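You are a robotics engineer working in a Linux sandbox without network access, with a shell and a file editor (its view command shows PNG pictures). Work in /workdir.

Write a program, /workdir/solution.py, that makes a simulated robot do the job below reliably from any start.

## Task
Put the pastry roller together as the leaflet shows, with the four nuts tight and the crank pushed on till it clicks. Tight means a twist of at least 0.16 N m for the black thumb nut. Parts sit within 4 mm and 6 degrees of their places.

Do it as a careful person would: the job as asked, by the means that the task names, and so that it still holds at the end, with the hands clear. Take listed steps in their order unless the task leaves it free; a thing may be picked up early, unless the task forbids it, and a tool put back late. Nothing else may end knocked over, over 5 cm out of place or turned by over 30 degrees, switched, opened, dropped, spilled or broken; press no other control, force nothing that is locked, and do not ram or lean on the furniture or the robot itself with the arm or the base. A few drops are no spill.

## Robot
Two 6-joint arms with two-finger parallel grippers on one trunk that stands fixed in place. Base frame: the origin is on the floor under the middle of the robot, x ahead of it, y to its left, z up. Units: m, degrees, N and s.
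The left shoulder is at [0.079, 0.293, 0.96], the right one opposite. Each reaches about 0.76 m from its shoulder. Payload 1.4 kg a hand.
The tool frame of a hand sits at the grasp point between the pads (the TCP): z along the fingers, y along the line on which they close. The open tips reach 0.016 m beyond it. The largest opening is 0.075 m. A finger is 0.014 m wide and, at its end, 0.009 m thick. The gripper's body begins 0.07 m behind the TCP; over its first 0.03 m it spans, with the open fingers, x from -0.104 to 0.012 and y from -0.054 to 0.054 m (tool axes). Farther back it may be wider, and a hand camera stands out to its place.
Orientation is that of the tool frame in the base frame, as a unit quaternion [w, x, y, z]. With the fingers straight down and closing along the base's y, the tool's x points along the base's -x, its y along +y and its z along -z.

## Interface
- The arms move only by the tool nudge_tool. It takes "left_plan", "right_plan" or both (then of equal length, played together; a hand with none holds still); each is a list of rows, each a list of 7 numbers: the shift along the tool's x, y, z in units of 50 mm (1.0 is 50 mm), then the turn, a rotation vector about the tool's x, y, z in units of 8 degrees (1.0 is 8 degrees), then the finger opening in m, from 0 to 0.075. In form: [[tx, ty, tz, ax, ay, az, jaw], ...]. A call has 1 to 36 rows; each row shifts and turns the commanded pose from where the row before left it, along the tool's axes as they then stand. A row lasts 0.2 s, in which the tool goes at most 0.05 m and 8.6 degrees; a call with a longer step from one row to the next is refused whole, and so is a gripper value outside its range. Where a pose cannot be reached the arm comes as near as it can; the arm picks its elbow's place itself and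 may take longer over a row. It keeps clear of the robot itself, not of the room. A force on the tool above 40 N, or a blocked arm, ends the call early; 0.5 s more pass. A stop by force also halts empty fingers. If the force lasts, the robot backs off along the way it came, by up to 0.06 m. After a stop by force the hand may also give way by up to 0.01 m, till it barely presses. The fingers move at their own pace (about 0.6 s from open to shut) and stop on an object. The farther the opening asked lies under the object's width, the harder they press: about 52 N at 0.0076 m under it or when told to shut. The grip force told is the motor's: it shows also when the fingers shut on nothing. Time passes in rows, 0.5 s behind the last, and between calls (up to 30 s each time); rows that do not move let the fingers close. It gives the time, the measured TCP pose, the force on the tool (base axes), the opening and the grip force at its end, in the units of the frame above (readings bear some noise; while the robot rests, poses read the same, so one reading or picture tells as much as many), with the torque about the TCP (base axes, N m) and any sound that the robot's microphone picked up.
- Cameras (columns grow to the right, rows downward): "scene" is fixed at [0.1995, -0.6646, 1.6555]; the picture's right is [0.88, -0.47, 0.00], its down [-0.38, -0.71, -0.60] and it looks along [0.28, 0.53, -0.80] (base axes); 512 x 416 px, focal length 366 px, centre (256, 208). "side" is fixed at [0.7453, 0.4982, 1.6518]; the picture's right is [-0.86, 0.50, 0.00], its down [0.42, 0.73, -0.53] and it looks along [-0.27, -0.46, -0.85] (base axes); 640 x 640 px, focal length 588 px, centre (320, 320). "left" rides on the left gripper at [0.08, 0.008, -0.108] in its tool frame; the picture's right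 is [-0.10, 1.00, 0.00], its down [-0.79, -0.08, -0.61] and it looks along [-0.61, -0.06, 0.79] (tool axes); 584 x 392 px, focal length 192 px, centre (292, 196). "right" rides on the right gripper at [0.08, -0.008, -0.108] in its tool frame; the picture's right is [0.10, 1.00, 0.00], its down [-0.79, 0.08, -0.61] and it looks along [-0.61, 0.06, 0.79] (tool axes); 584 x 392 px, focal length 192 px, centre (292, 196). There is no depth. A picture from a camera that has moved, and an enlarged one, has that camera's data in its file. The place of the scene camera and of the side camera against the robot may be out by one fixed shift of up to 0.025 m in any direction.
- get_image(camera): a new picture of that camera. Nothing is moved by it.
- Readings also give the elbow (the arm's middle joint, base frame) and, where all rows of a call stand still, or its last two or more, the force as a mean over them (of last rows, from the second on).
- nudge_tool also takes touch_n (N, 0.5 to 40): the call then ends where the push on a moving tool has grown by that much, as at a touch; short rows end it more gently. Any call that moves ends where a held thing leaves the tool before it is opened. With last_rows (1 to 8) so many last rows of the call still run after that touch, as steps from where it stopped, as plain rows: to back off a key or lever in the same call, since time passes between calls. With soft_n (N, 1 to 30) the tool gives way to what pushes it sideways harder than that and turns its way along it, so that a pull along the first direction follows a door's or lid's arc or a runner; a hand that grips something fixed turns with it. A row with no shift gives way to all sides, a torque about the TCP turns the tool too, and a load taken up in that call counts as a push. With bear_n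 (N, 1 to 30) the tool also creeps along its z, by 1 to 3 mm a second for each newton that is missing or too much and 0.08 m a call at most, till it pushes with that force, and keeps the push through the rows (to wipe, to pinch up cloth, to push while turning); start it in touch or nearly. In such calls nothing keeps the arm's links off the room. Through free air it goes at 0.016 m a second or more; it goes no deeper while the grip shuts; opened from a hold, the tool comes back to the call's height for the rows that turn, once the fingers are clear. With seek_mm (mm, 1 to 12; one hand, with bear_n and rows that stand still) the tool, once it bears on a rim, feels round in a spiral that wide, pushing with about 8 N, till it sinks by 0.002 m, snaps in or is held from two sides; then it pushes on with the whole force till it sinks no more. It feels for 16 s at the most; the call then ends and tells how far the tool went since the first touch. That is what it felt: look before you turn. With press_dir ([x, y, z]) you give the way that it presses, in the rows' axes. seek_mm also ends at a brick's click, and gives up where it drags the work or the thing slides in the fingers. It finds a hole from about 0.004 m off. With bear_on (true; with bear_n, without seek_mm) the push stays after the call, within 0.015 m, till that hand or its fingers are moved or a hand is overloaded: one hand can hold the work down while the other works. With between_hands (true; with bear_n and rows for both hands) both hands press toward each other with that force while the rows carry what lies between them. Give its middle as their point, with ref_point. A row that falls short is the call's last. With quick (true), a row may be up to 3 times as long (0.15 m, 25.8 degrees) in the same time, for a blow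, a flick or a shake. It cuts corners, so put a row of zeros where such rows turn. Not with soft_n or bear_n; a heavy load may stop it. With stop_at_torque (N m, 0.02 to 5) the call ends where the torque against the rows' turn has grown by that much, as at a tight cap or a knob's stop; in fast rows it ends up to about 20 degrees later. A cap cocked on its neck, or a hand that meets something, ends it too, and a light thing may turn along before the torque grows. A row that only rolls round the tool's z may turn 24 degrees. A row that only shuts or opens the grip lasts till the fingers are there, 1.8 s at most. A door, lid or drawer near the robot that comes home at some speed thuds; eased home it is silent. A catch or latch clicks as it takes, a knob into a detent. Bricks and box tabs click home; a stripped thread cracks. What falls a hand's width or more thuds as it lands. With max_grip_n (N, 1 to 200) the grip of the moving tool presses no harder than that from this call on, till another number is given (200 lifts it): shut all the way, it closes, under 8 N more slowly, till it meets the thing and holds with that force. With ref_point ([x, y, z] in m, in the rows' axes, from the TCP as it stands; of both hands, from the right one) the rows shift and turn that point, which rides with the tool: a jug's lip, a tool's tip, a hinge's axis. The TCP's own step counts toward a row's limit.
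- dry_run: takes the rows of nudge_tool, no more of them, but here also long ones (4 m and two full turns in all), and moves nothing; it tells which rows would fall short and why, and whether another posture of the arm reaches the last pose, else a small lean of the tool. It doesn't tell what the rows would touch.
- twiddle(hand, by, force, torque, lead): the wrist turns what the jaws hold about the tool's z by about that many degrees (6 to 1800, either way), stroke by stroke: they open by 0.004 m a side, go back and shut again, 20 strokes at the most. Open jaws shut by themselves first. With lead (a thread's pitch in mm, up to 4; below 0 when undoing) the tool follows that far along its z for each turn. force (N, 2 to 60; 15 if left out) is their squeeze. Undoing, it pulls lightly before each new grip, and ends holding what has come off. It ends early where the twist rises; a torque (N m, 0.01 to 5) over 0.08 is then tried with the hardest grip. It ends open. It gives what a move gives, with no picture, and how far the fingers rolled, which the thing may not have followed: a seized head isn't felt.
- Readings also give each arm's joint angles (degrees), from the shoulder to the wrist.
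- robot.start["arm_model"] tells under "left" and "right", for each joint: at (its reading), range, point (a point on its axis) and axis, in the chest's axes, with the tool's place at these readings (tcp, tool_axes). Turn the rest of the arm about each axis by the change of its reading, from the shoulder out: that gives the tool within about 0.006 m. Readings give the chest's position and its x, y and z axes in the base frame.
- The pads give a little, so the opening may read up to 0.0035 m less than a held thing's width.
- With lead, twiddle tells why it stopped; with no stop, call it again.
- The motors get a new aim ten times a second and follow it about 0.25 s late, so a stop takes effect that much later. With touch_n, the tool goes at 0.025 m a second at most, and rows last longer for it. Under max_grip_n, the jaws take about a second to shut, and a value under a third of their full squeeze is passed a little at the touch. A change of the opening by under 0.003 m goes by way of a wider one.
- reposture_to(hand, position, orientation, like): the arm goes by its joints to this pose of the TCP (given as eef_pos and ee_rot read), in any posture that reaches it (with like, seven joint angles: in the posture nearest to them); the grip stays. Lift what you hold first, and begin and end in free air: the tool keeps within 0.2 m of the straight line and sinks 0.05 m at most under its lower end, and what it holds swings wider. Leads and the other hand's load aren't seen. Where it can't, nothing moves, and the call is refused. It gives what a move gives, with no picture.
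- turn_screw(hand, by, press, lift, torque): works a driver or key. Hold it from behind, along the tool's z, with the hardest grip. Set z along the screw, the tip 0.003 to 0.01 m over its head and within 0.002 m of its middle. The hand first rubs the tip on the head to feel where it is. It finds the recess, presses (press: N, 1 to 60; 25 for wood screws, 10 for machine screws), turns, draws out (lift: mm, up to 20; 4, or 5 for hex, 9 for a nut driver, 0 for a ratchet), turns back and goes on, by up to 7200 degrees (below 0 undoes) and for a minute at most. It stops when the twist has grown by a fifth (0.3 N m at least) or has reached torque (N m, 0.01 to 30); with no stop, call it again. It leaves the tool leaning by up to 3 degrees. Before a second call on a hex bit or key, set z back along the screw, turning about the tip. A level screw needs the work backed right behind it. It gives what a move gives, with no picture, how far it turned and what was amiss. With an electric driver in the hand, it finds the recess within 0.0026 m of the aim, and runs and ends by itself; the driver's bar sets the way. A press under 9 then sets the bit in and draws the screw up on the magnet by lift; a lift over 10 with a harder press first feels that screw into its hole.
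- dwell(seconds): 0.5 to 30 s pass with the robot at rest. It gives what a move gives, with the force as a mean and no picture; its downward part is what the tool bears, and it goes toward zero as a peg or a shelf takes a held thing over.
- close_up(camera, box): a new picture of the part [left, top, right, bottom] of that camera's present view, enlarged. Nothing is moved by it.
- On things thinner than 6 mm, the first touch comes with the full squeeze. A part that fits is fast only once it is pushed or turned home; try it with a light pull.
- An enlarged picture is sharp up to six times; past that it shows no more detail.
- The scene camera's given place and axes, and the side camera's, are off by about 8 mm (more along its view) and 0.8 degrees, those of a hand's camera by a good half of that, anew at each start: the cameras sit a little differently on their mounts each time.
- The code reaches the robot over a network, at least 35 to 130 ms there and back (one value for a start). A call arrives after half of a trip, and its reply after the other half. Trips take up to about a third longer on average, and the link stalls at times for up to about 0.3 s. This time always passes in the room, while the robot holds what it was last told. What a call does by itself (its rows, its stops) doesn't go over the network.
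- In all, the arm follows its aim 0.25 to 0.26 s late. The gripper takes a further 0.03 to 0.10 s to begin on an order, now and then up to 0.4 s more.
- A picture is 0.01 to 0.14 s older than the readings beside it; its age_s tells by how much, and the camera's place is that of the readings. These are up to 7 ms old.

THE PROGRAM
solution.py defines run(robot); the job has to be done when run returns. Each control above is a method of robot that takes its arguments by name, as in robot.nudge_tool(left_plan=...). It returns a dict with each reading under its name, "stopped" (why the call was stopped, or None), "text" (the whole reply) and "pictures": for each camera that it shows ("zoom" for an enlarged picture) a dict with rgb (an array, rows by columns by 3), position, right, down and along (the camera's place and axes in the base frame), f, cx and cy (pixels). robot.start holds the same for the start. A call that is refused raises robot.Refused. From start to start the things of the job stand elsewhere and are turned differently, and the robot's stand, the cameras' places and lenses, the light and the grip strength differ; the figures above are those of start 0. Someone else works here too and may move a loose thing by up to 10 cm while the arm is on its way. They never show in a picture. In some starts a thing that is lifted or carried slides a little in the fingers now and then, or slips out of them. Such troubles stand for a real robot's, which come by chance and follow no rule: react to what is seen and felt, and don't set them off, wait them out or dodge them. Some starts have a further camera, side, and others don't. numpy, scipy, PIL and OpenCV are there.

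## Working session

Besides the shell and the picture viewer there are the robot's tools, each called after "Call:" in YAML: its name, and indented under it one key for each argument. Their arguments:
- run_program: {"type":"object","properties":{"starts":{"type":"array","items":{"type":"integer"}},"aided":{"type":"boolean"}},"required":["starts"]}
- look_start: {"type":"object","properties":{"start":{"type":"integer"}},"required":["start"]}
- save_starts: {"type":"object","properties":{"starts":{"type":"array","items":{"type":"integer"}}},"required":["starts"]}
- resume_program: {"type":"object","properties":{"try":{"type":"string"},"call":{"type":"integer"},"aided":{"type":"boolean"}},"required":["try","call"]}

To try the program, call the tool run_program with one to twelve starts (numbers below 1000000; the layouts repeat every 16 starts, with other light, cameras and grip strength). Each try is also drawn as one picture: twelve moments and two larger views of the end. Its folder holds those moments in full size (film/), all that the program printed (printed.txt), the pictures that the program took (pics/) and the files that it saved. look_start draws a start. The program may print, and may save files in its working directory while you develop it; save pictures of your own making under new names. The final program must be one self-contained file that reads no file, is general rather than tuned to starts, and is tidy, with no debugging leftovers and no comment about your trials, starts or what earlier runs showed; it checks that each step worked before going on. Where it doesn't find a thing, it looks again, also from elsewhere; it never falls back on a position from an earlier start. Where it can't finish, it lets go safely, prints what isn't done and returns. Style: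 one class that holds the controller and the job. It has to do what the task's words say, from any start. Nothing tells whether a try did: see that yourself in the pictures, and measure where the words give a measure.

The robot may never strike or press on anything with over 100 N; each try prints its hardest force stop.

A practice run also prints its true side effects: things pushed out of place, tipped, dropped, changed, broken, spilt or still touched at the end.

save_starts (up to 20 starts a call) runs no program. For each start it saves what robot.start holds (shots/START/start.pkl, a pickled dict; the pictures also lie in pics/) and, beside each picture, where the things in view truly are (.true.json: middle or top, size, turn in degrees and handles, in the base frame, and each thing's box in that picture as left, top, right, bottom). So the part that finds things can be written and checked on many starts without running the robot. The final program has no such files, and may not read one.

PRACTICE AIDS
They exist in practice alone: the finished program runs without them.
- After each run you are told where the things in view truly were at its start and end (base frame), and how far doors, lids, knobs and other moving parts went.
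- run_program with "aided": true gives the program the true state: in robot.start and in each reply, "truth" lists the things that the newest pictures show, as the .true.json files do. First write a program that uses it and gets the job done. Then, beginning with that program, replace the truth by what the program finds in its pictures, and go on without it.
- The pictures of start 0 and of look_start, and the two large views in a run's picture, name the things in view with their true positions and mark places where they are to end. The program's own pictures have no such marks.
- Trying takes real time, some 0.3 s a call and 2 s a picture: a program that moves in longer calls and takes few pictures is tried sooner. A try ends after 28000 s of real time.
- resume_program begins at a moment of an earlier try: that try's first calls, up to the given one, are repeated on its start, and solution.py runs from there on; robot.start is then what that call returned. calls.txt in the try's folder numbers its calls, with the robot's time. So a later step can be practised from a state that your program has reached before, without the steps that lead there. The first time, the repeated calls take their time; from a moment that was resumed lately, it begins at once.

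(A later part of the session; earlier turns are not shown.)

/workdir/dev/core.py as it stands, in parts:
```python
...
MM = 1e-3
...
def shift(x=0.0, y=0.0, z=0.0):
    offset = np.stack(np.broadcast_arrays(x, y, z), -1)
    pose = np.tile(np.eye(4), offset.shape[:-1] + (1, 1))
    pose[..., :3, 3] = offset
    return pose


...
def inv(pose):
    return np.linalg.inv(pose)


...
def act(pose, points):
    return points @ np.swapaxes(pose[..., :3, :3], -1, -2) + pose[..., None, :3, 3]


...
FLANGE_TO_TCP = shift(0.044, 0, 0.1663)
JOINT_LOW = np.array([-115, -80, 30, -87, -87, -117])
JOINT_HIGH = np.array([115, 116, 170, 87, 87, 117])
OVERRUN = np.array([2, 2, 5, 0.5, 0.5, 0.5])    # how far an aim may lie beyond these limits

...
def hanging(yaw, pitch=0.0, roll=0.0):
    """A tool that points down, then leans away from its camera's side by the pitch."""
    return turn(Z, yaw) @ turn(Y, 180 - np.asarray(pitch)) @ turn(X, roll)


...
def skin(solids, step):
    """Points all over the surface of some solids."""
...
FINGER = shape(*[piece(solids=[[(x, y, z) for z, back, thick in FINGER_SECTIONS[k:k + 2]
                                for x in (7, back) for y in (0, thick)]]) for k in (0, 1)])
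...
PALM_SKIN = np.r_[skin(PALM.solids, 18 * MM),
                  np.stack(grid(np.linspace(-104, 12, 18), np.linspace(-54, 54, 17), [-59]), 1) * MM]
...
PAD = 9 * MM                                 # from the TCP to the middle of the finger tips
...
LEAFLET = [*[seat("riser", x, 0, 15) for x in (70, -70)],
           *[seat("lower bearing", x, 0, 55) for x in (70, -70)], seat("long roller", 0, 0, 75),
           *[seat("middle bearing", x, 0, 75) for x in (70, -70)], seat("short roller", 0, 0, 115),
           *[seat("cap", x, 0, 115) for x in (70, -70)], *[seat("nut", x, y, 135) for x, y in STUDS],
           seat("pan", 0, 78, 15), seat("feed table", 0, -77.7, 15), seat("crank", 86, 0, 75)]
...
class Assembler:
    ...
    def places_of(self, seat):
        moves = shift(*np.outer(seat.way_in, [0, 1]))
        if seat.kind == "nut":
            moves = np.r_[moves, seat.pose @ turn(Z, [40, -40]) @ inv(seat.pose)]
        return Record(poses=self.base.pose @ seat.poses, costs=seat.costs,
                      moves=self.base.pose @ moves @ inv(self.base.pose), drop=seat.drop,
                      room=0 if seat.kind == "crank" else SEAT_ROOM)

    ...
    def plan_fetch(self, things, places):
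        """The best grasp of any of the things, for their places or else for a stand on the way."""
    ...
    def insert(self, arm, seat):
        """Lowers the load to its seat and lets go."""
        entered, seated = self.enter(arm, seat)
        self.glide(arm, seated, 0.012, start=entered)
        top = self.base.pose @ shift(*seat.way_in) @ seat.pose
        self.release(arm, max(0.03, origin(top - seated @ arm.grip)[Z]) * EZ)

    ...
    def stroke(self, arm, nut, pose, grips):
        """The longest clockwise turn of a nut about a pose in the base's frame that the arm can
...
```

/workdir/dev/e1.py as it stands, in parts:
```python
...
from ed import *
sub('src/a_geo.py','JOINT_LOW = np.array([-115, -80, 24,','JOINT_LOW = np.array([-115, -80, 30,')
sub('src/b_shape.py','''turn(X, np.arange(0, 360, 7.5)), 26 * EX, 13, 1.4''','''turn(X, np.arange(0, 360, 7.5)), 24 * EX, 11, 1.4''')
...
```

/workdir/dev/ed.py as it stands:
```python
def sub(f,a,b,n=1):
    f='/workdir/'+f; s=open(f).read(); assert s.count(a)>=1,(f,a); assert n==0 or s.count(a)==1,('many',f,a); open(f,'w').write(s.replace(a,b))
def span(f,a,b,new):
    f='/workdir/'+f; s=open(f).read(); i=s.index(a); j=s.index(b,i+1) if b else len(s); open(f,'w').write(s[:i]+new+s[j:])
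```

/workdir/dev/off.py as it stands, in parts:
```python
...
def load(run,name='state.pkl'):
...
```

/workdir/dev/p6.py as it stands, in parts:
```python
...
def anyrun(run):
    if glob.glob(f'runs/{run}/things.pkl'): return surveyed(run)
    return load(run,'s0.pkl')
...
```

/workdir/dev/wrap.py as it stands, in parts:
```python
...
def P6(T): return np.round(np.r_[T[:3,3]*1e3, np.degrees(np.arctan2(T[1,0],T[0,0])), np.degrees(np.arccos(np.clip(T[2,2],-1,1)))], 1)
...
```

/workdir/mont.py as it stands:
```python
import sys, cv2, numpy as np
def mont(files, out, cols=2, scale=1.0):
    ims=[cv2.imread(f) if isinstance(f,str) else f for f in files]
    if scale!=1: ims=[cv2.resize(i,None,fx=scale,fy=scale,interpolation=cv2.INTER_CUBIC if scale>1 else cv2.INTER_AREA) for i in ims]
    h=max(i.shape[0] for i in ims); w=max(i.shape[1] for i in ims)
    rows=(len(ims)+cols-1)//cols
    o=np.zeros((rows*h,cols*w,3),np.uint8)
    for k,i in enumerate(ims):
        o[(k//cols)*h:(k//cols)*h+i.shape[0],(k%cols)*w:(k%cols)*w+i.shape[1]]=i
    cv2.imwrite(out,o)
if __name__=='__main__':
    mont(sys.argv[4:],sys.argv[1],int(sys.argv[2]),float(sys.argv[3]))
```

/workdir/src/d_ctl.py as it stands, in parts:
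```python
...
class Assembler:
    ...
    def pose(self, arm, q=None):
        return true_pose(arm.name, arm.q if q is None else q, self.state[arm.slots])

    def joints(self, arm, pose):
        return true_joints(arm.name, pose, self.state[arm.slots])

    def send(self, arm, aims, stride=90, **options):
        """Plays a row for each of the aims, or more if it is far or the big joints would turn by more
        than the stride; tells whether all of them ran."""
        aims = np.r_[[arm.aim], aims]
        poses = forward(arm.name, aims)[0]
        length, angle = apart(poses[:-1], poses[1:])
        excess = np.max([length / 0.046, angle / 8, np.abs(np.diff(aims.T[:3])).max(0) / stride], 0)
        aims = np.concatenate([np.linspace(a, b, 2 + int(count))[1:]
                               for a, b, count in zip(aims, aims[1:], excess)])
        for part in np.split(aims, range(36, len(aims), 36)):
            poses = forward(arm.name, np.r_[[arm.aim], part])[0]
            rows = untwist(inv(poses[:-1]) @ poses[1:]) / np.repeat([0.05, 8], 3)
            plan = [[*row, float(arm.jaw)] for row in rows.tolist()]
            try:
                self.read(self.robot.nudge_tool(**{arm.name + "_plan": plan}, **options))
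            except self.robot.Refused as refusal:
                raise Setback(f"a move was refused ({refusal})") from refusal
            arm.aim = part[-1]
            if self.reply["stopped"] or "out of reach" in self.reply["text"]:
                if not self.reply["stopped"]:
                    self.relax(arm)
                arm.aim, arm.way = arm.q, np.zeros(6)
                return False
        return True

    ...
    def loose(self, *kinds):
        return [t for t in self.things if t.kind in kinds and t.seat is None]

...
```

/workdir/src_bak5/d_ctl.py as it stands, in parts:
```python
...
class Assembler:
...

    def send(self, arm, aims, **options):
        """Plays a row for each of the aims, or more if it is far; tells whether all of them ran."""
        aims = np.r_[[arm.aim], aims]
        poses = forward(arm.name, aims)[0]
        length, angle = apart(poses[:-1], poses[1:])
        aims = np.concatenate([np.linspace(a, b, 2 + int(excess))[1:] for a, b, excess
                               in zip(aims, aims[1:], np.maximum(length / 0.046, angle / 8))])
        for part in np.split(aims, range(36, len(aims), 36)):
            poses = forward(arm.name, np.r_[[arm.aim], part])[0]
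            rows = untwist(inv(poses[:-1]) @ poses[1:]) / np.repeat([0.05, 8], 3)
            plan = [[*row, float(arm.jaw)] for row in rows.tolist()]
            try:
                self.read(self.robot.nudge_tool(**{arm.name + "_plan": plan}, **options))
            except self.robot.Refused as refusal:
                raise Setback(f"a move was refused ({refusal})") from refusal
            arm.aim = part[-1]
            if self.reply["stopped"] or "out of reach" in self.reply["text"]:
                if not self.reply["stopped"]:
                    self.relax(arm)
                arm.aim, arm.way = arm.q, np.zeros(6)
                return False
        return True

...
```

```bash
cd /workdir && cat dev/d17.py dev/d21.py; grep -n "def combined" -A16 src/b_shape.py; grep -n "def shape" -A22 src/b_shape.py; grep -n "def base_shape" -A28 src/b_shape.py; sed -n 262,284p src/d_ctl.py
```

```text
import sys; sys.path.insert(0,'dev')
from d2 import *
def built(k):
    s=anyrun(RUNS[k])
    for st in LEAFLET[:16]:
        t=s.loose(st.kind)[0]; t.seat=st.pose; t.pose=s.base.pose@st.pose
    return s
RUNS.update({3:'047_start83',4:'047_start84',5:'047_start85',6:'047_start86',7:'047_start87',8:'047_start88',9:'047_start89',10:'047_start90',11:'047_start91',12:'047_start92'})
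if __name__=='__main__':
  for k in map(int,sys.argv[1:]):
    s=built(k); st=LEAFLET[16]; t=s.loose('crank')[0]; print('LAYOUT',k,P6(s.base.pose),P6(t.pose),resting(t)[0][2,:3])
    relief=s.relief(-1); pl=s.places_of(st)
    for rest,_ in rests('crank'):
      hold=holds(t.kind,rest[None])
      for arm in s.arms:
        b=s.rate_places(arm,t.kind,pl,hold,relief); o=np.argsort(b.costs)
        print(' rest',rest[2,2].round(),arm.name,np.isfinite(b.costs).sum(),'of',len(o))
        for i in o[:4]:
            if np.isfinite(b.costs[i]):
                T=pl.poses[b.columns[i]]@hold.poses[i]; q=s.joints(arm,T); L=inv(s.base.pose)@T
                print('    w%.0f cost %.1f lever %.0f'%(hold.widths[i]*1e3,b.costs[i],(b.columns[i]*7.5+180)%360-180),'pad',(hold.poses[i]@[0,0,PAD,1])[:3]*1e3,'z',L[:3,2],'x',L[:3,0],'lee %.0f'%leeway(q),'sf',s.shortfall(arm,relief,q,hold.widths[i])*1e3)
import sys; sys.path.insert(0,'dev')
from off import *
import re
for run,pk in [a.split(':') for a in sys.argv[1:]]:
    s=load(run,pk); n=int(pk[4:-4])
    line=[l for l in open(f'runs/{run}/log.txt') if l.startswith('[%d '%n) and 'drive failed' in l][-1]
    name=line.split()[4]; arm=[a for a in s.arms if a.name==name][0]
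    q0,goal=[np.array(x.split(),float) for x in re.findall(r'\[([^\]]*)\]',line)[1:]]
    relief=s.relief(); gap=max(arm.gap,arm.jaw); ld=s.load_skin(arm)
    print(run,pk,name,arm.load and arm.load.kind,'start',s.shortfall(arm,relief,arm.q,gap,ld)*1e3,'goal',s.shortfall(arm,relief,goal,gap,ld)*1e3,'noload',s.shortfall(arm,relief,arm.q,gap)*1e3,s.shortfall(arm,relief,goal,gap)*1e3, 'route',s.route(arm,goal,relief)[0] is not None, P6(s.pose(arm)),P6(s.pose(arm,goal)))
91:def combined(bodies):
92-    """The edges and solids of several bodies, each in its pose, as one body."""
93-    edges = [np.c_[act(pose, body.edges[:, :3]),
94-                   (body.edges[:, 3:12].reshape(-1, 3) @ pose[:3, :3].T).reshape(-1, 9),
95-                   body.edges[:, 12]] for body, pose in bodies]
96-    return Record(edges=np.concatenate(edges), rounded=False,
97-                  planes=np.concatenate([body.planes @ inv(pose) for body, pose in bodies]))
98-
99-
100-def skin(solids, step):
101-    """Points all over the surface of some solids."""
102-    points = []
103-    for corners in solids:
104-        for a, b, c in corners[ConvexHull(corners).simplices]:
105-            count = int(np.ceil(max(norm(a - b), norm(b - c), norm(c - a)) / step))
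106-            u, v = grid(*[np.linspace(0, 1, count + 1)] * 2)
107-            points.append((a + np.outer(u, b - a) + np.outer(v, c - a))[u + v < 1.001])
78:def shape(*pieces, rounded=False, **facts):
79-    whole = join(*pieces)
80-    edges, paint = np.reshape(whole.edges, (-1, 13)), np.reshape(whole.paint, (-1, 7))
81-    edges[:, [0, 1, 2, 12]] *= MM
82-    paint[:, :3] *= MM
83-    solids = [np.array(corners, float) * MM for corners in whole.solids]
84-    planes = [np.resize(np.unique(ConvexHull(corners).equations.round(6), axis=0), (12, 4))
85-              for corners in solids]
86-    return Record(edges=edges, paint=paint, solids=solids, planes=np.reshape(planes, (-1, 12, 4)),
87-                  corners=np.concatenate(solids or [edges[:, :3]]),
88-                  skin=skin(solids, 7 * MM) if solids else None, rounded=rounded, **facts)
89-
90-
91-def combined(bodies):
92-    """The edges and solids of several bodies, each in its pose, as one body."""
93-    edges = [np.c_[act(pose, body.edges[:, :3]),
94-                   (body.edges[:, 3:12].reshape(-1, 3) @ pose[:3, :3].T).reshape(-1, 9),
95-                   body.edges[:, 12]] for body, pose in bodies]
96-    return Record(edges=np.concatenate(edges), rounded=False,
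97-                  planes=np.concatenate([body.planes @ inv(pose) for body, pose in bodies]))
98-
99-
100-def skin(solids, step):
118:def base_shape():
119-    pieces = [box((-94.6, -114.8, 2), (94.6, 114.8, PLATE_TOP), step=5),
120-              spots(zip(*grid((-85, -30, 30, 65), (-102, -20, 20, 102), [PLATE_TOP])), EZ, GREEN)]
121-    for x, y in STUDS:
122-        pieces += [rod((x, y, PLATE_TOP), (x, y, STUD_TOP - 1), 3.95, ends=(False, False), step=7),
123-                   ring(np.array([x, y, STUD_TOP]), EZ, 3)]
124-    for y0, y1 in FRAMES.values():
125-        pieces += [rectangle(-58.6, 58.6, y0, y1, 19.8, step=7),
126-                   rectangle(-56.1, 56.1, y0 + 2.5, y1 - 2.5, 19.8, step=7)]
127-    arrow = [(-3.5, -105.3), (3.5, -105.3), (3.5, -78.1), (9.4, -78.1), (0, -54.2), (-9.4, -78.1),
128-             (-3.5, -78.1), (-3.5, -105.3)]
129-    pieces += [lines([(78.2 + x, y, 16) for x, y in arrow]),
130-               spots([(78.2, y, 16) for y in range(-98, -62, 5)], EZ, GOLD)]
131-    return shape(*pieces, anchor=(0, 0, PLATE_TOP, GREEN), period=360, grain=8)
132-
133-
134-def block_shape(height, colour, grooves):
135-    pieces = [box((-11, -40, 0), (11, 40, height), colour)]
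136-    for z, face in ((0, -EZ), (height, EZ)):
137-        pieces += [ring(np.array([0, y, z]), face, 5) for y in (28, -28)]
138-        if z in grooves:
139-            pieces[0].edges = [e for e in pieces[0].edges if abs(e[1]) > 6.6 or e[2] != z]
140-            pieces += [lines([(-11, y, z), (11, y, z)], face) for y in (6.6, -6.6)]
141-            pieces += [lines([(11 * side, 6.6 * np.cos(a), z - 6.6 * np.sin(a) * face[2])
142-                              for a in np.linspace(0, np.pi, 7)], EX * side, face)
143-                       for side in (1, -1)]
144-    return shape(*pieces, anchor=(0, 14, height / 2, colour), period=180, grain=4)
145-
146-
            path = [ends[:1]]
            for a, b in zip(corners, corners[1:]):
                count = 1 + int(norm((b - a) * [0.008, 1, 1, 0.004, 0.004, 0.002]) / 0.011)
                path.append(np.linspace(a, b, count + 1)[1:])
            limits = np.minimum(JOINT_LOW, arm.q), np.maximum(JOINT_HIGH, arm.q)
            path = np.clip(from_polar(np.concatenate(path)), *limits)
            grades = self.clearance(arm, relief, path, gap, load)
            places = origin(self.pose(arm, path))
            wanted = np.minimum(*(grades[k] + norm(places - places[k], axis=1) // 0.035
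                                  for k in (0, -1))).clip(0, len(MARGINS))
            merit = -np.sum(np.maximum(0, wanted - grades) * np.where(grades, 1, 100))
            if merit > best[0]:
                best = merit, path, grades
        return best[1:] if best[0] > -100 else (None, None)

    def travel(self, arm, goal, relief=None):
        """Takes the arm to the goal's joint angles, the other one being out of the way."""
        for other in self.arms:
            if other is not arm and np.abs(other.q - self.rest_joints(other)).max() > 12:
                self.drive(other, self.rest_joints(other), self.relief())
        return self.drive(arm, goal, self.relief() if relief is None else relief)

    def drive(self, arm, goal, relief):
```

```bash
cd /workdir && cat > dev/d30.py <<'E'
import sys; sys.path.insert(0,'dev')
from off import *
from scipy.spatial import cKDTree
run=sys.argv[1]; s=load(run,sys.argv[2]); arm=s.arms[1] if sys.argv[3]=='r' else s.arms[0]
J={int(r[0]):r for r in np.array([[float(x) for x in l.split()] for l in open(f'runs/{run}/joints.txt')])}
B=s.base.pose
fs=skin(FINGER.solids,2*MM); 
for n in map(int,sys.argv[4:]):
    q=J[n][23:29]; T=inv(B)@s.pose(arm,q)
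    pts=np.r_[PALM_SKIN,fs+[0,.025,0],fs*[1,-1,1]-[0,.025,0]]; P=act(T,pts); out=[]
    for t in s.things:
        if t.home:
            d,_=cKDTree(act(t.seat,skin(t.body.solids,2*MM))).query(P); out.append((d.min()*1e3,t.kind,pts[d.argmin()]*1e3,P[d.argmin()]*1e3))
    print(n,np.round(q),'tcp',T[:3,3]*1e3,'z',T[:3,2],'x',T[:3,0]); 
    for o in sorted(out,key=lambda o:o[0])[:2]: print('     %.1f'%o[0],*o[1:])
E
export OMP_NUM_THREADS=1; python3 dev/d30.py 051_start107 back842.pkl r 827 828 829 831 833; ls runs/051_start107/*.pkl | tr '\n' ' '
```

```text
827 [ 36.  28. 102.  15.  14.  23.] tcp [130.46  23.   126.05] z [-0.03  0.62 -0.78] x [-0.   -0.79 -0.62]
     11.3 nut [  7.    47.1  -47.12] [ 84.94 -12.49 160.05]
     11.7 nut [-20.18  37.07 -20.76] [ 94.19  25.34 155.91]
828 [ 36.  28. 101.  16.  15.  23.] tcp [126.22  22.71 126.12] z [-0.03  0.62 -0.78] x [-0.   -0.79 -0.62]
     7.8 nut [-20.18  36.04 -18.06] [ 90.82  26.8  153.73]
     9.3 nut [  7.    46.4  -45.28] [ 81.2  -11.56 158.54]
829 [ 37.  29. 100.  17.  16.  24.] tcp [124.9   22.28 126.04] z [-0.02  0.62 -0.79] x [-0.   -0.79 -0.62]
     6.2 nut [-20.18  36.04 -18.06] [ 89.27  26.75 153.29]
     8.1 nut [  7.    46.4  -45.28] [ 79.29 -11.51 158.15]
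831 [37. 29. 98. 19. 18. 25.] tcp [124.47  22.03 127.28] z [ 0.02  0.61 -0.79] x [-0.   -0.79 -0.61]
     5.0 nut [-20.18  36.04 -18.06] [ 88.11  27.46 153.37]
     7.1 cap [  7.    36.6  -19.52] [ 87.44   5.1  137.85]
833 [38. 30. 96. 22. 20. 25.] tcp [124.37  20.99 128.4 ] z [ 0.06  0.6  -0.8 ] x [ 0.01 -0.8  -0.6 ]
     3.9 nut [-20.18  37.07 -20.76] [ 85.91  25.79 155.05]
     6.3 cap [  7.    36.6  -19.52] [ 86.65   4.85 137.69]
runs/051_start107/back1033.pkl runs/051_start107/back1171.pkl runs/051_start107/back1223.pkl runs/051_start107/back1274.pkl runs/051_start107/back842.pkl runs/051_start107/back895.pkl runs/051_start107/back960.pkl runs/051_start107/s0.pkl runs/051_start107/s1.pkl runs/051_start107/s10.pkl runs/051_start107/s11.pkl runs/051_start107/s12.pkl runs/051_start107/s13.pkl runs/051_start107/s14.pkl runs/051_start107/s15.pkl runs/051_start107/s16.pkl runs/051_start107/s2.pkl runs/051_start107/s3.pkl runs/051_start107/s4.pkl runs/051_start107/s5.pkl runs/051_start107/s6.pkl runs/051_start107/s7.pkl runs/051_start107/s8.pkl runs/051_start107/s9.pkl 
```

```bash
cd /workdir && cp -r src src_bak6 && cat > dev/e60.py <<'E'
import sys; sys.path.insert(0,'dev')
from ed import *
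# send: back to the plain version
sub('src/d_ctl.py','''    def send(self, arm, aims, stride=90, **options):
        """Plays a row for each of the aims, or more if it is far or the big joints would turn by more
        than the stride; tells whether all of them ran."""''','''    def send(self, arm, aims, **options):
        """Plays a row for each of the aims, or more if it is far; tells whether all of them ran."""''')
sub('src/d_ctl.py','''        excess = np.max([length / 0.046, angle / 8, np.abs(np.diff(aims.T[:3])).max(0) / stride], 0)
''','''        excess = np.maximum(length / 0.046, angle / 8)
''')
sub('src/a_geo.py','[-115, -80, 30, -87','[-115, -80, 35, -87')
sub('src/a_geo.py','OVERRUN = np.array([2, 2, 5, 0.5, 0.5, 0.5])    # how far an aim may lie beyond these limits',
 'OVERRUN = np.array([2, 2, 3, 0.5, 0.5, 0.5])    # how far an aim may lie beyond these limits\nSTIFFNESS = np.array([80, 80, 80, 25, 20, 12])  # N m a radian')
E
python3 dev/e60.py; diff src/d_ctl.py src_bak5/d_ctl.py; cat src/*.py > dev/core.py
cat > dev/d31.py <<'E'
import sys; sys.path.insert(0,'dev')
from d17 import *
import core
for k in map(int,sys.argv[1:]):
    s=anyrun(RUNS[k])
    for st in LEAFLET[:10]:
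        t=s.loose(st.kind)[0]; t.seat=st.pose; t.pose=s.base.pose@st.pose
    print('LAYOUT',k,P6(s.base.pose))
    for st in LEAFLET[10:14]:
        nut=s.loose('nut')[0]; txt=''
        for low in (30,35):
            core.JOINT_LOW[2]=low
            p=s.plan_fetch([nut],s.places_of(st)); a=p.arm if np.isfinite(p.cost) else None
            if a is None: txt+=' | none'; continue
            poses,_=s.stroke(a,nut,shift(z=.008)@st.pose,p.grip[None])
            txt+=' | %s c%.0f tilt %.0f start %d'%(a.name[0],p.cost,np.degrees(np.arccos(-p.grip[2,2])),len(poses)*3)
            if len(poses): txt+=' q3 %.0f'%s.joints(a,s.base.pose@poses@inv(p.grip))[:,2].min()
            grips = inv(shift(z=15 * MM) @ hanging(0, np.array([0, 10, -10, 20, -20, 30, -30])) @ shift(z=-PAD))
            old=nut.pose; nut.pose=s.base.pose@st.pose
            for a in s.arms:
                poses,g=s.stroke(a,nut,st.pose,grips); txt+='  %s %d/%.0f'%(a.name[0],len(poses)*3,np.degrees(np.arccos(-g[2,2])))
                if len(poses): txt+='/q%.0f'%s.joints(a,s.base.pose@poses@inv(g))[:,2].min()
            nut.pose=old
        nut.seat=st.pose; nut.pose=s.base.pose@st.pose
        print('  ',txt,flush=True)
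E
export OMP_NUM_THREADS=1; (python3 dev/d31.py 10 9 0 > /tmp/a.txt 2>&1 &  python3 dev/d31.py 11 13 8 > /tmp/b.txt 2>&1; wait); cat /tmp/a.txt /tmp/b.txt
for r in runs/051_*; do grep -B3 "release nut" $r/log.txt | grep "glide.* off" | awk -v r=${r##*t} '{print r,$0}' | cut -c1-110 | awk '$0~/off \[ *-?[0-9.]+ +-?[0-9.]+ +-(8|9|1[0-9]|2[0-9]|3[0-9])\./'; done
```

```text
101,103c101,102
<         excess = np.maximum(length / 0.046, angle / 8)
<         aims = np.concatenate([np.linspace(a, b, 2 + int(count))[1:]
<                                for a, b, count in zip(aims, aims[1:], excess)])
---
>         aims = np.concatenate([np.linspace(a, b, 2 + int(excess))[1:] for a, b, excess
>                                in zip(aims, aims[1:], np.maximum(length / 0.046, angle / 8))])
LAYOUT 10 [ 509.   -85.4  735.4 -105.1    0. ]
    | r c16 tilt 45 start 177 q3 49  l 0/0  r 210/10/q55 | l c11 tilt 0 start 0  l 0/0  r 210/10/q55
    | l c18 tilt 15 start 0  l 0/0  r 210/0/q57 | l c18 tilt 15 start 0  l 0/0  r 210/0/q57
    | l c14 tilt 45 start 90 q3 36  l 0/0  r 93/30/q39 | l c14 tilt 45 start 87 q3 41  l 0/0  r 87/30/q42
    | r c9 tilt 23 start 120 q3 37  l 102/30/q37  r 114/20/q38 | r c9 tilt 23 start 108 q3 42  l 96/30/q41  r 102/20/q41
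LAYOUT 9 [ 361.1 -252.6  739.5   92.9    0. ]
    | l c10 tilt 38 start 117 q3 39  l 99/30/q37  r 210/0/q104 | l c10 tilt 38 start 111 q3 44  l 93/30/q41  r 210/0/q104
    | r c3 tilt 0 start 210 q3 87  l 42/30/q37  r 210/0/q88 | r c3 tilt 0 start 210 q3 87  l 18/30/q41  r 210/0/q88
    | r c3 tilt 0 start 210 q3 107  l 0/0  r 210/0/q108 | r c3 tilt 0 start 210 q3 107  l 0/0  r 210/0/q108
    | r c18 tilt 15 start 123 q3 72  l 0/0  r 210/0/q92 | r c18 tilt 15 start 123 q3 72  l 0/0  r 210/0/q92
LAYOUT 0 [ 415.9 -152.   742.   172.6    0. ]
    | l c10 tilt 38 start 120 q3 37  l 102/30/q37  r 210/0/q98 | l c10 tilt 38 start 114 q3 43  l 90/30/q43  r 210/0/q98
    | r c8 tilt 23 start 210 q3 95  l 138/20/q39  r 210/0/q88 | r c8 tilt 23 start 210 q3 95  l 126/20/q42  r 210/0/q88
    | r c9 tilt 30 start 195 q3 60  l 0/0  r 210/0/q47 | r c9 tilt 30 start 195 q3 60  l 0/0  r 210/0/q47
    | l c10 tilt 0 start 0  l 0/0  r 210/10/q57 | l c10 tilt 0 start 0  l 0/0  r 210/10/q57
LAYOUT 11 [420.9  81.4 743.  -82.4   0. ]
    | l c7 tilt 15 start 144 q3 40  l 162/20/q43  r 138/20/q38 | l c7 tilt 15 start 141 q3 41  l 162/20/q43  r 126/20/q42
    | l c5 tilt 7 start 210 q3 56  l 210/10/q63  r 210/10/q59 | l c5 tilt 7 start 210 q3 56  l 210/10/q63  r 210/10/q59
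    | l c3 tilt 0 start 210 q3 62  l 210/0/q64  r 0/0 | l c3 tilt 0 start 210 q3 62  l 210/0/q64  r 0/0
    | l c3 tilt 0 start 210 q3 82  l 210/0/q84  r 96/30/q38 | l c3 tilt 0 start 210 q3 82  l 210/0/q84  r 90/30/q41
LAYOUT 13 [ 418.9 -181.7  738.9   27.9    0. ]
    | l c13 tilt 45 start 99 q3 39  l 0/0  r 210/0/q46 | l c13 tilt 45 start 96 q3 42  l 0/0  r 210/0/q46
    | l c9 tilt 0 start 0  l 0/0  r 210/10/q65 | l c8 tilt 0 start 0  l 0/0  r 210/10/q65
    | l c11 tilt 38 start 102 q3 38  l 72/30/q37  r 210/0/q102 | l c11 tilt 38 start 96 q3 42  l 60/30/q42  r 210/0/q102
    | r c4 tilt 8 start 210 q3 89  l 0/0  r 210/0/q99 | r c4 tilt 8 start 210 q3 89  l 0/0  r 210/0/q99
LAYOUT 8 [ 362.5 -265.1  744.2   87.1    0. ]
    | r c3 tilt 0 start 210 q3 102  l 66/30/q36  r 210/0/q103 | r c3 tilt 0 start 210 q3 102  l 54/30/q41  r 210/0/q103
    | r c4 tilt 8 start 210 q3 76  l 0/0  r 210/0/q87 | r c4 tilt 8 start 210 q3 76  l 0/0  r 210/0/q87
    | r c3 tilt 0 start 210 q3 109  l 0/0  r 210/0/q110 | r c3 tilt 0 start 210 q3 109  l 0/0  r 210/0/q110
    | r c10 tilt 38 start 198 q3 97  l 0/0  r 210/0/q94 | r c10 tilt 38 start 198 q3 97  l 0/0  r 210/0/q94
100 [354 636]     glide True off [ -0.5   1.5 -14.6   0.3   0.6   0.4] F [-2.0, -3.1, -9.2]
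100 [495 966]     glide True off [  2.4   1.8 -14.4   0.5   0.6   0.2] F [-3.1, 2.8, -3.2]
100 [613 1270]     glide True off [  0.1   1.3 -14.2   0.8   0.3  -0.1] F [-4.3, 1.7, -4.8]
100 [717 1534]     glide True off [  2.    3.1 -15.1   1.1   0.7   0.3] F [-4.6, 3.0, -4.7]
104 [380 674]     glide True off [  0.4   0.2 -14.2  -0.1  -0.1   0.1] F [-2.0, 2.5, -13.6]
104 [476 925]     glide True off [  0.5   0.2 -13.9   0.1  -0.1  -0.4] F [-1.2, 1.6, -10.7]
104 [567 1165]     glide True off [  0.4  -0.2 -12.7   0.1  -0.3  -0. ] F [1.6, 2.4, -13.5]
104 [650 1398]     glide True off [  0.6  -1.3 -14.   -0.2   0.6   0.6] F [-2.0, -3.7, -12.2]
105 [413 798]     glide True off [ -0.7  -0.  -12.    0.    0.1  -0.2] F [-2.1, 1.0, -14.9]
105 [503 1042]     glide True off [ -0.9  -0.6 -13.1   0.    0.   -0.4] F [-3.2, 1.7, -12.0]
105 [592 1282]     glide True off [ -1.6   1.1 -14.4   0.3  -0.3  -0.1] F [-1.1, 2.9, -14.7]
105 [683 1527]     glide True off [ -0.   -1.3 -13.7  -0.    0.9   0.9] F [-2.0, -3.5, -11.1]
106 [350 623]     glide True off [ -0.7   0.4 -15.    0.7  -1.   -0.3] F [-4.0, -1.6, -6.6]
106 [449 875]     glide True off [ -0.7   0.8 -13.7   0.6   0.9   0.7] F [-2.3, -3.3, -7.6]
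106 [571 1188]     glide True off [  1.5  -6.8 -19.1  -0.1  -1.6   1. ] F [3.4, 0.7, -0.5]
106 [572 1189]     glide True off [-1.6 -7.9 -9.1 -2.1 -2.6  2.4] F [2.4, 0.1, -0.5]
106 [655 1361]     glide True off [ -2.3   1.7 -13.5   0.8   1.2   0.2] F [-2.8, -4.5, -3.5]
107 [364 599]     glide True off [ -0.8  -0.7 -14.1   0.6   0.5  -0. ] F [-3.6, 2.3, -5.2]
107 [466 871]     glide True off [ -0.4  -0.3 -13.1   0.6  -0.1  -0.5] F [-1.6, 2.4, -4.7]
107 [556 1112]     glide True off [  0.5   1.1 -11.3   0.6  -0.1  -0.6] F [-3.2, 2.8, -7.0]
107 [648 1363]     glide True off [ -0.7   0.9 -12.9   0.1  -0.2  -0.7] F [-1.5, 3.0, -13.3]
108 [365 673]     glide True off [ -0.2  -0.3 -14.2   0.7  -0.6   0.1] F [1.1, 3.3, -11.0]
108 [449 913]     glide True off [ -0.7  -1.1 -11.7   0.7  -0.8  -0.1] F [-0.5, 2.2, -10.0]
108 [533 1152]     glide True off [  0.3  -0.7 -15.    0.5  -0.7  -0.5] F [-6.7, 12.0, -6.6]
108 [626 1412]     glide False off [  4.   -5.3 -15.8  -1.1   0.5  -5.9] F [-6.3, 7.7, -0.4]
93 [357 625]     glide True off [ -1.2  -0.8 -13.1   1.1  -0.5  -0. ] F [-2.7, -0.1, -9.4]
93 [458 887]     glide True off [ -0.9   1.1 -14.6   0.4   1.3   0.3] F [-4.0, -3.5, -9.8]
93 [560 1156]     glide True off [  0.2   1.7 -14.9   0.5   1.6  -0.4] F [-2.0, 1.9, -6.3]
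93 [661 1455]     glide True off [ -1.5  -0.9 -14.    0.3  -0.2  -0.3] F [-0.4, 1.4, -12.0]
94 [360 630]     glide True off [ -0.4  -0.6 -14.    0.2  -0.9  -0.6] F [-2.5, 1.6, -13.0]
94 [441 868]     glide True off [ -0.4  -0.3 -13.2   0.3   0.4  -0.6] F [-2.5, 1.2, -13.2]
94 [532 1116]     glide True off [ -0.3   1.9 -14.4   0.8   1.    0.6] F [-3.5, 2.8, -3.2]
94 [629 1391]     glide True off [  1.4   2.4 -15.9   0.7   1.    0.1] F [-0.4, -0.2, -6.4]
95 [603 1479]     glide True off [ -2.3   0.4 -14.9   0.5  -0.2  -0. ] F [-1.2, 2.2, -15.0]
95 [685 1715]     glide True off [ -1.9   0.  -13.2   0.2   0.1  -0.2] F [-2.1, 1.4, -13.0]
95 [764 1946]     glide True off [ -1.    0.5 -13.3   0.1   0.3  -0.9] F [-6.8, 0.6, -11.9]
95 [867 2226]     glide True off [ -0.4  -0.1 -13.1   0.6   0.2  -0.3] F [-5.3, 0.1, -12.6]
96 [442 873]     glide True off [  0.2  -1.  -15.4   0.3  -0.1   0.4] F [-2.0, -0.7, -14.1]
96 [533 1128]     glide True off [ -0.5   0.9 -13.4   1.1   0.4  -0.1] F [-3.2, 3.1, -8.9]
96 [617 1375]     glide True off [ -0.8  -0.3 -13.5   1.1   0.3   0.6] F [-3.6, -2.1, -5.7]
96 [723 1673]     glide True off [  0.    0.  -13.8   0.7  -0.2   0.1] F [-2.1, -0.5, -6.9]
97 [368 651]     glide True off [ -0.7  -0.9 -14.    0.7   0.2  -0.1] F [-4.5, -0.4, -11.0]
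97 [468 912]     glide True off [  2.4  -0.7 -14.4   0.3   0.3   0.6] F [-1.1, -0.2, -5.2]
97 [570 1210]     glide True off [ -0.6   0.7 -14.4   0.2   0.6  -0.6] F [-1.1, 2.0, -5.1]
97 [686 1482]     glide True off [ -1.5   0.2 -13.4   0.7  -1.2  -0.4] F [-2.0, 2.8, -9.0]
98 [363 595]     glide True off [ -1.5   0.8 -12.4   0.5  -0.4  -0.2] F [-4.0, -0.6, -8.5]
98 [470 889]     glide True off [ -0.5  -1.  -14.1  -0.4   0.2  -0. ] F [-1.6, -1.7, -12.4]
98 [556 1144]     glide True off [ -0.3   0.8 -13.1   0.6   0.3   0.4] F [-3.0, 1.8, -5.5]
98 [662 1449]     glide True off [ -2.4  -0.2 -13.1   0.1  -0.1  -0.3] F [-4.9, -1.1, -9.2]
```

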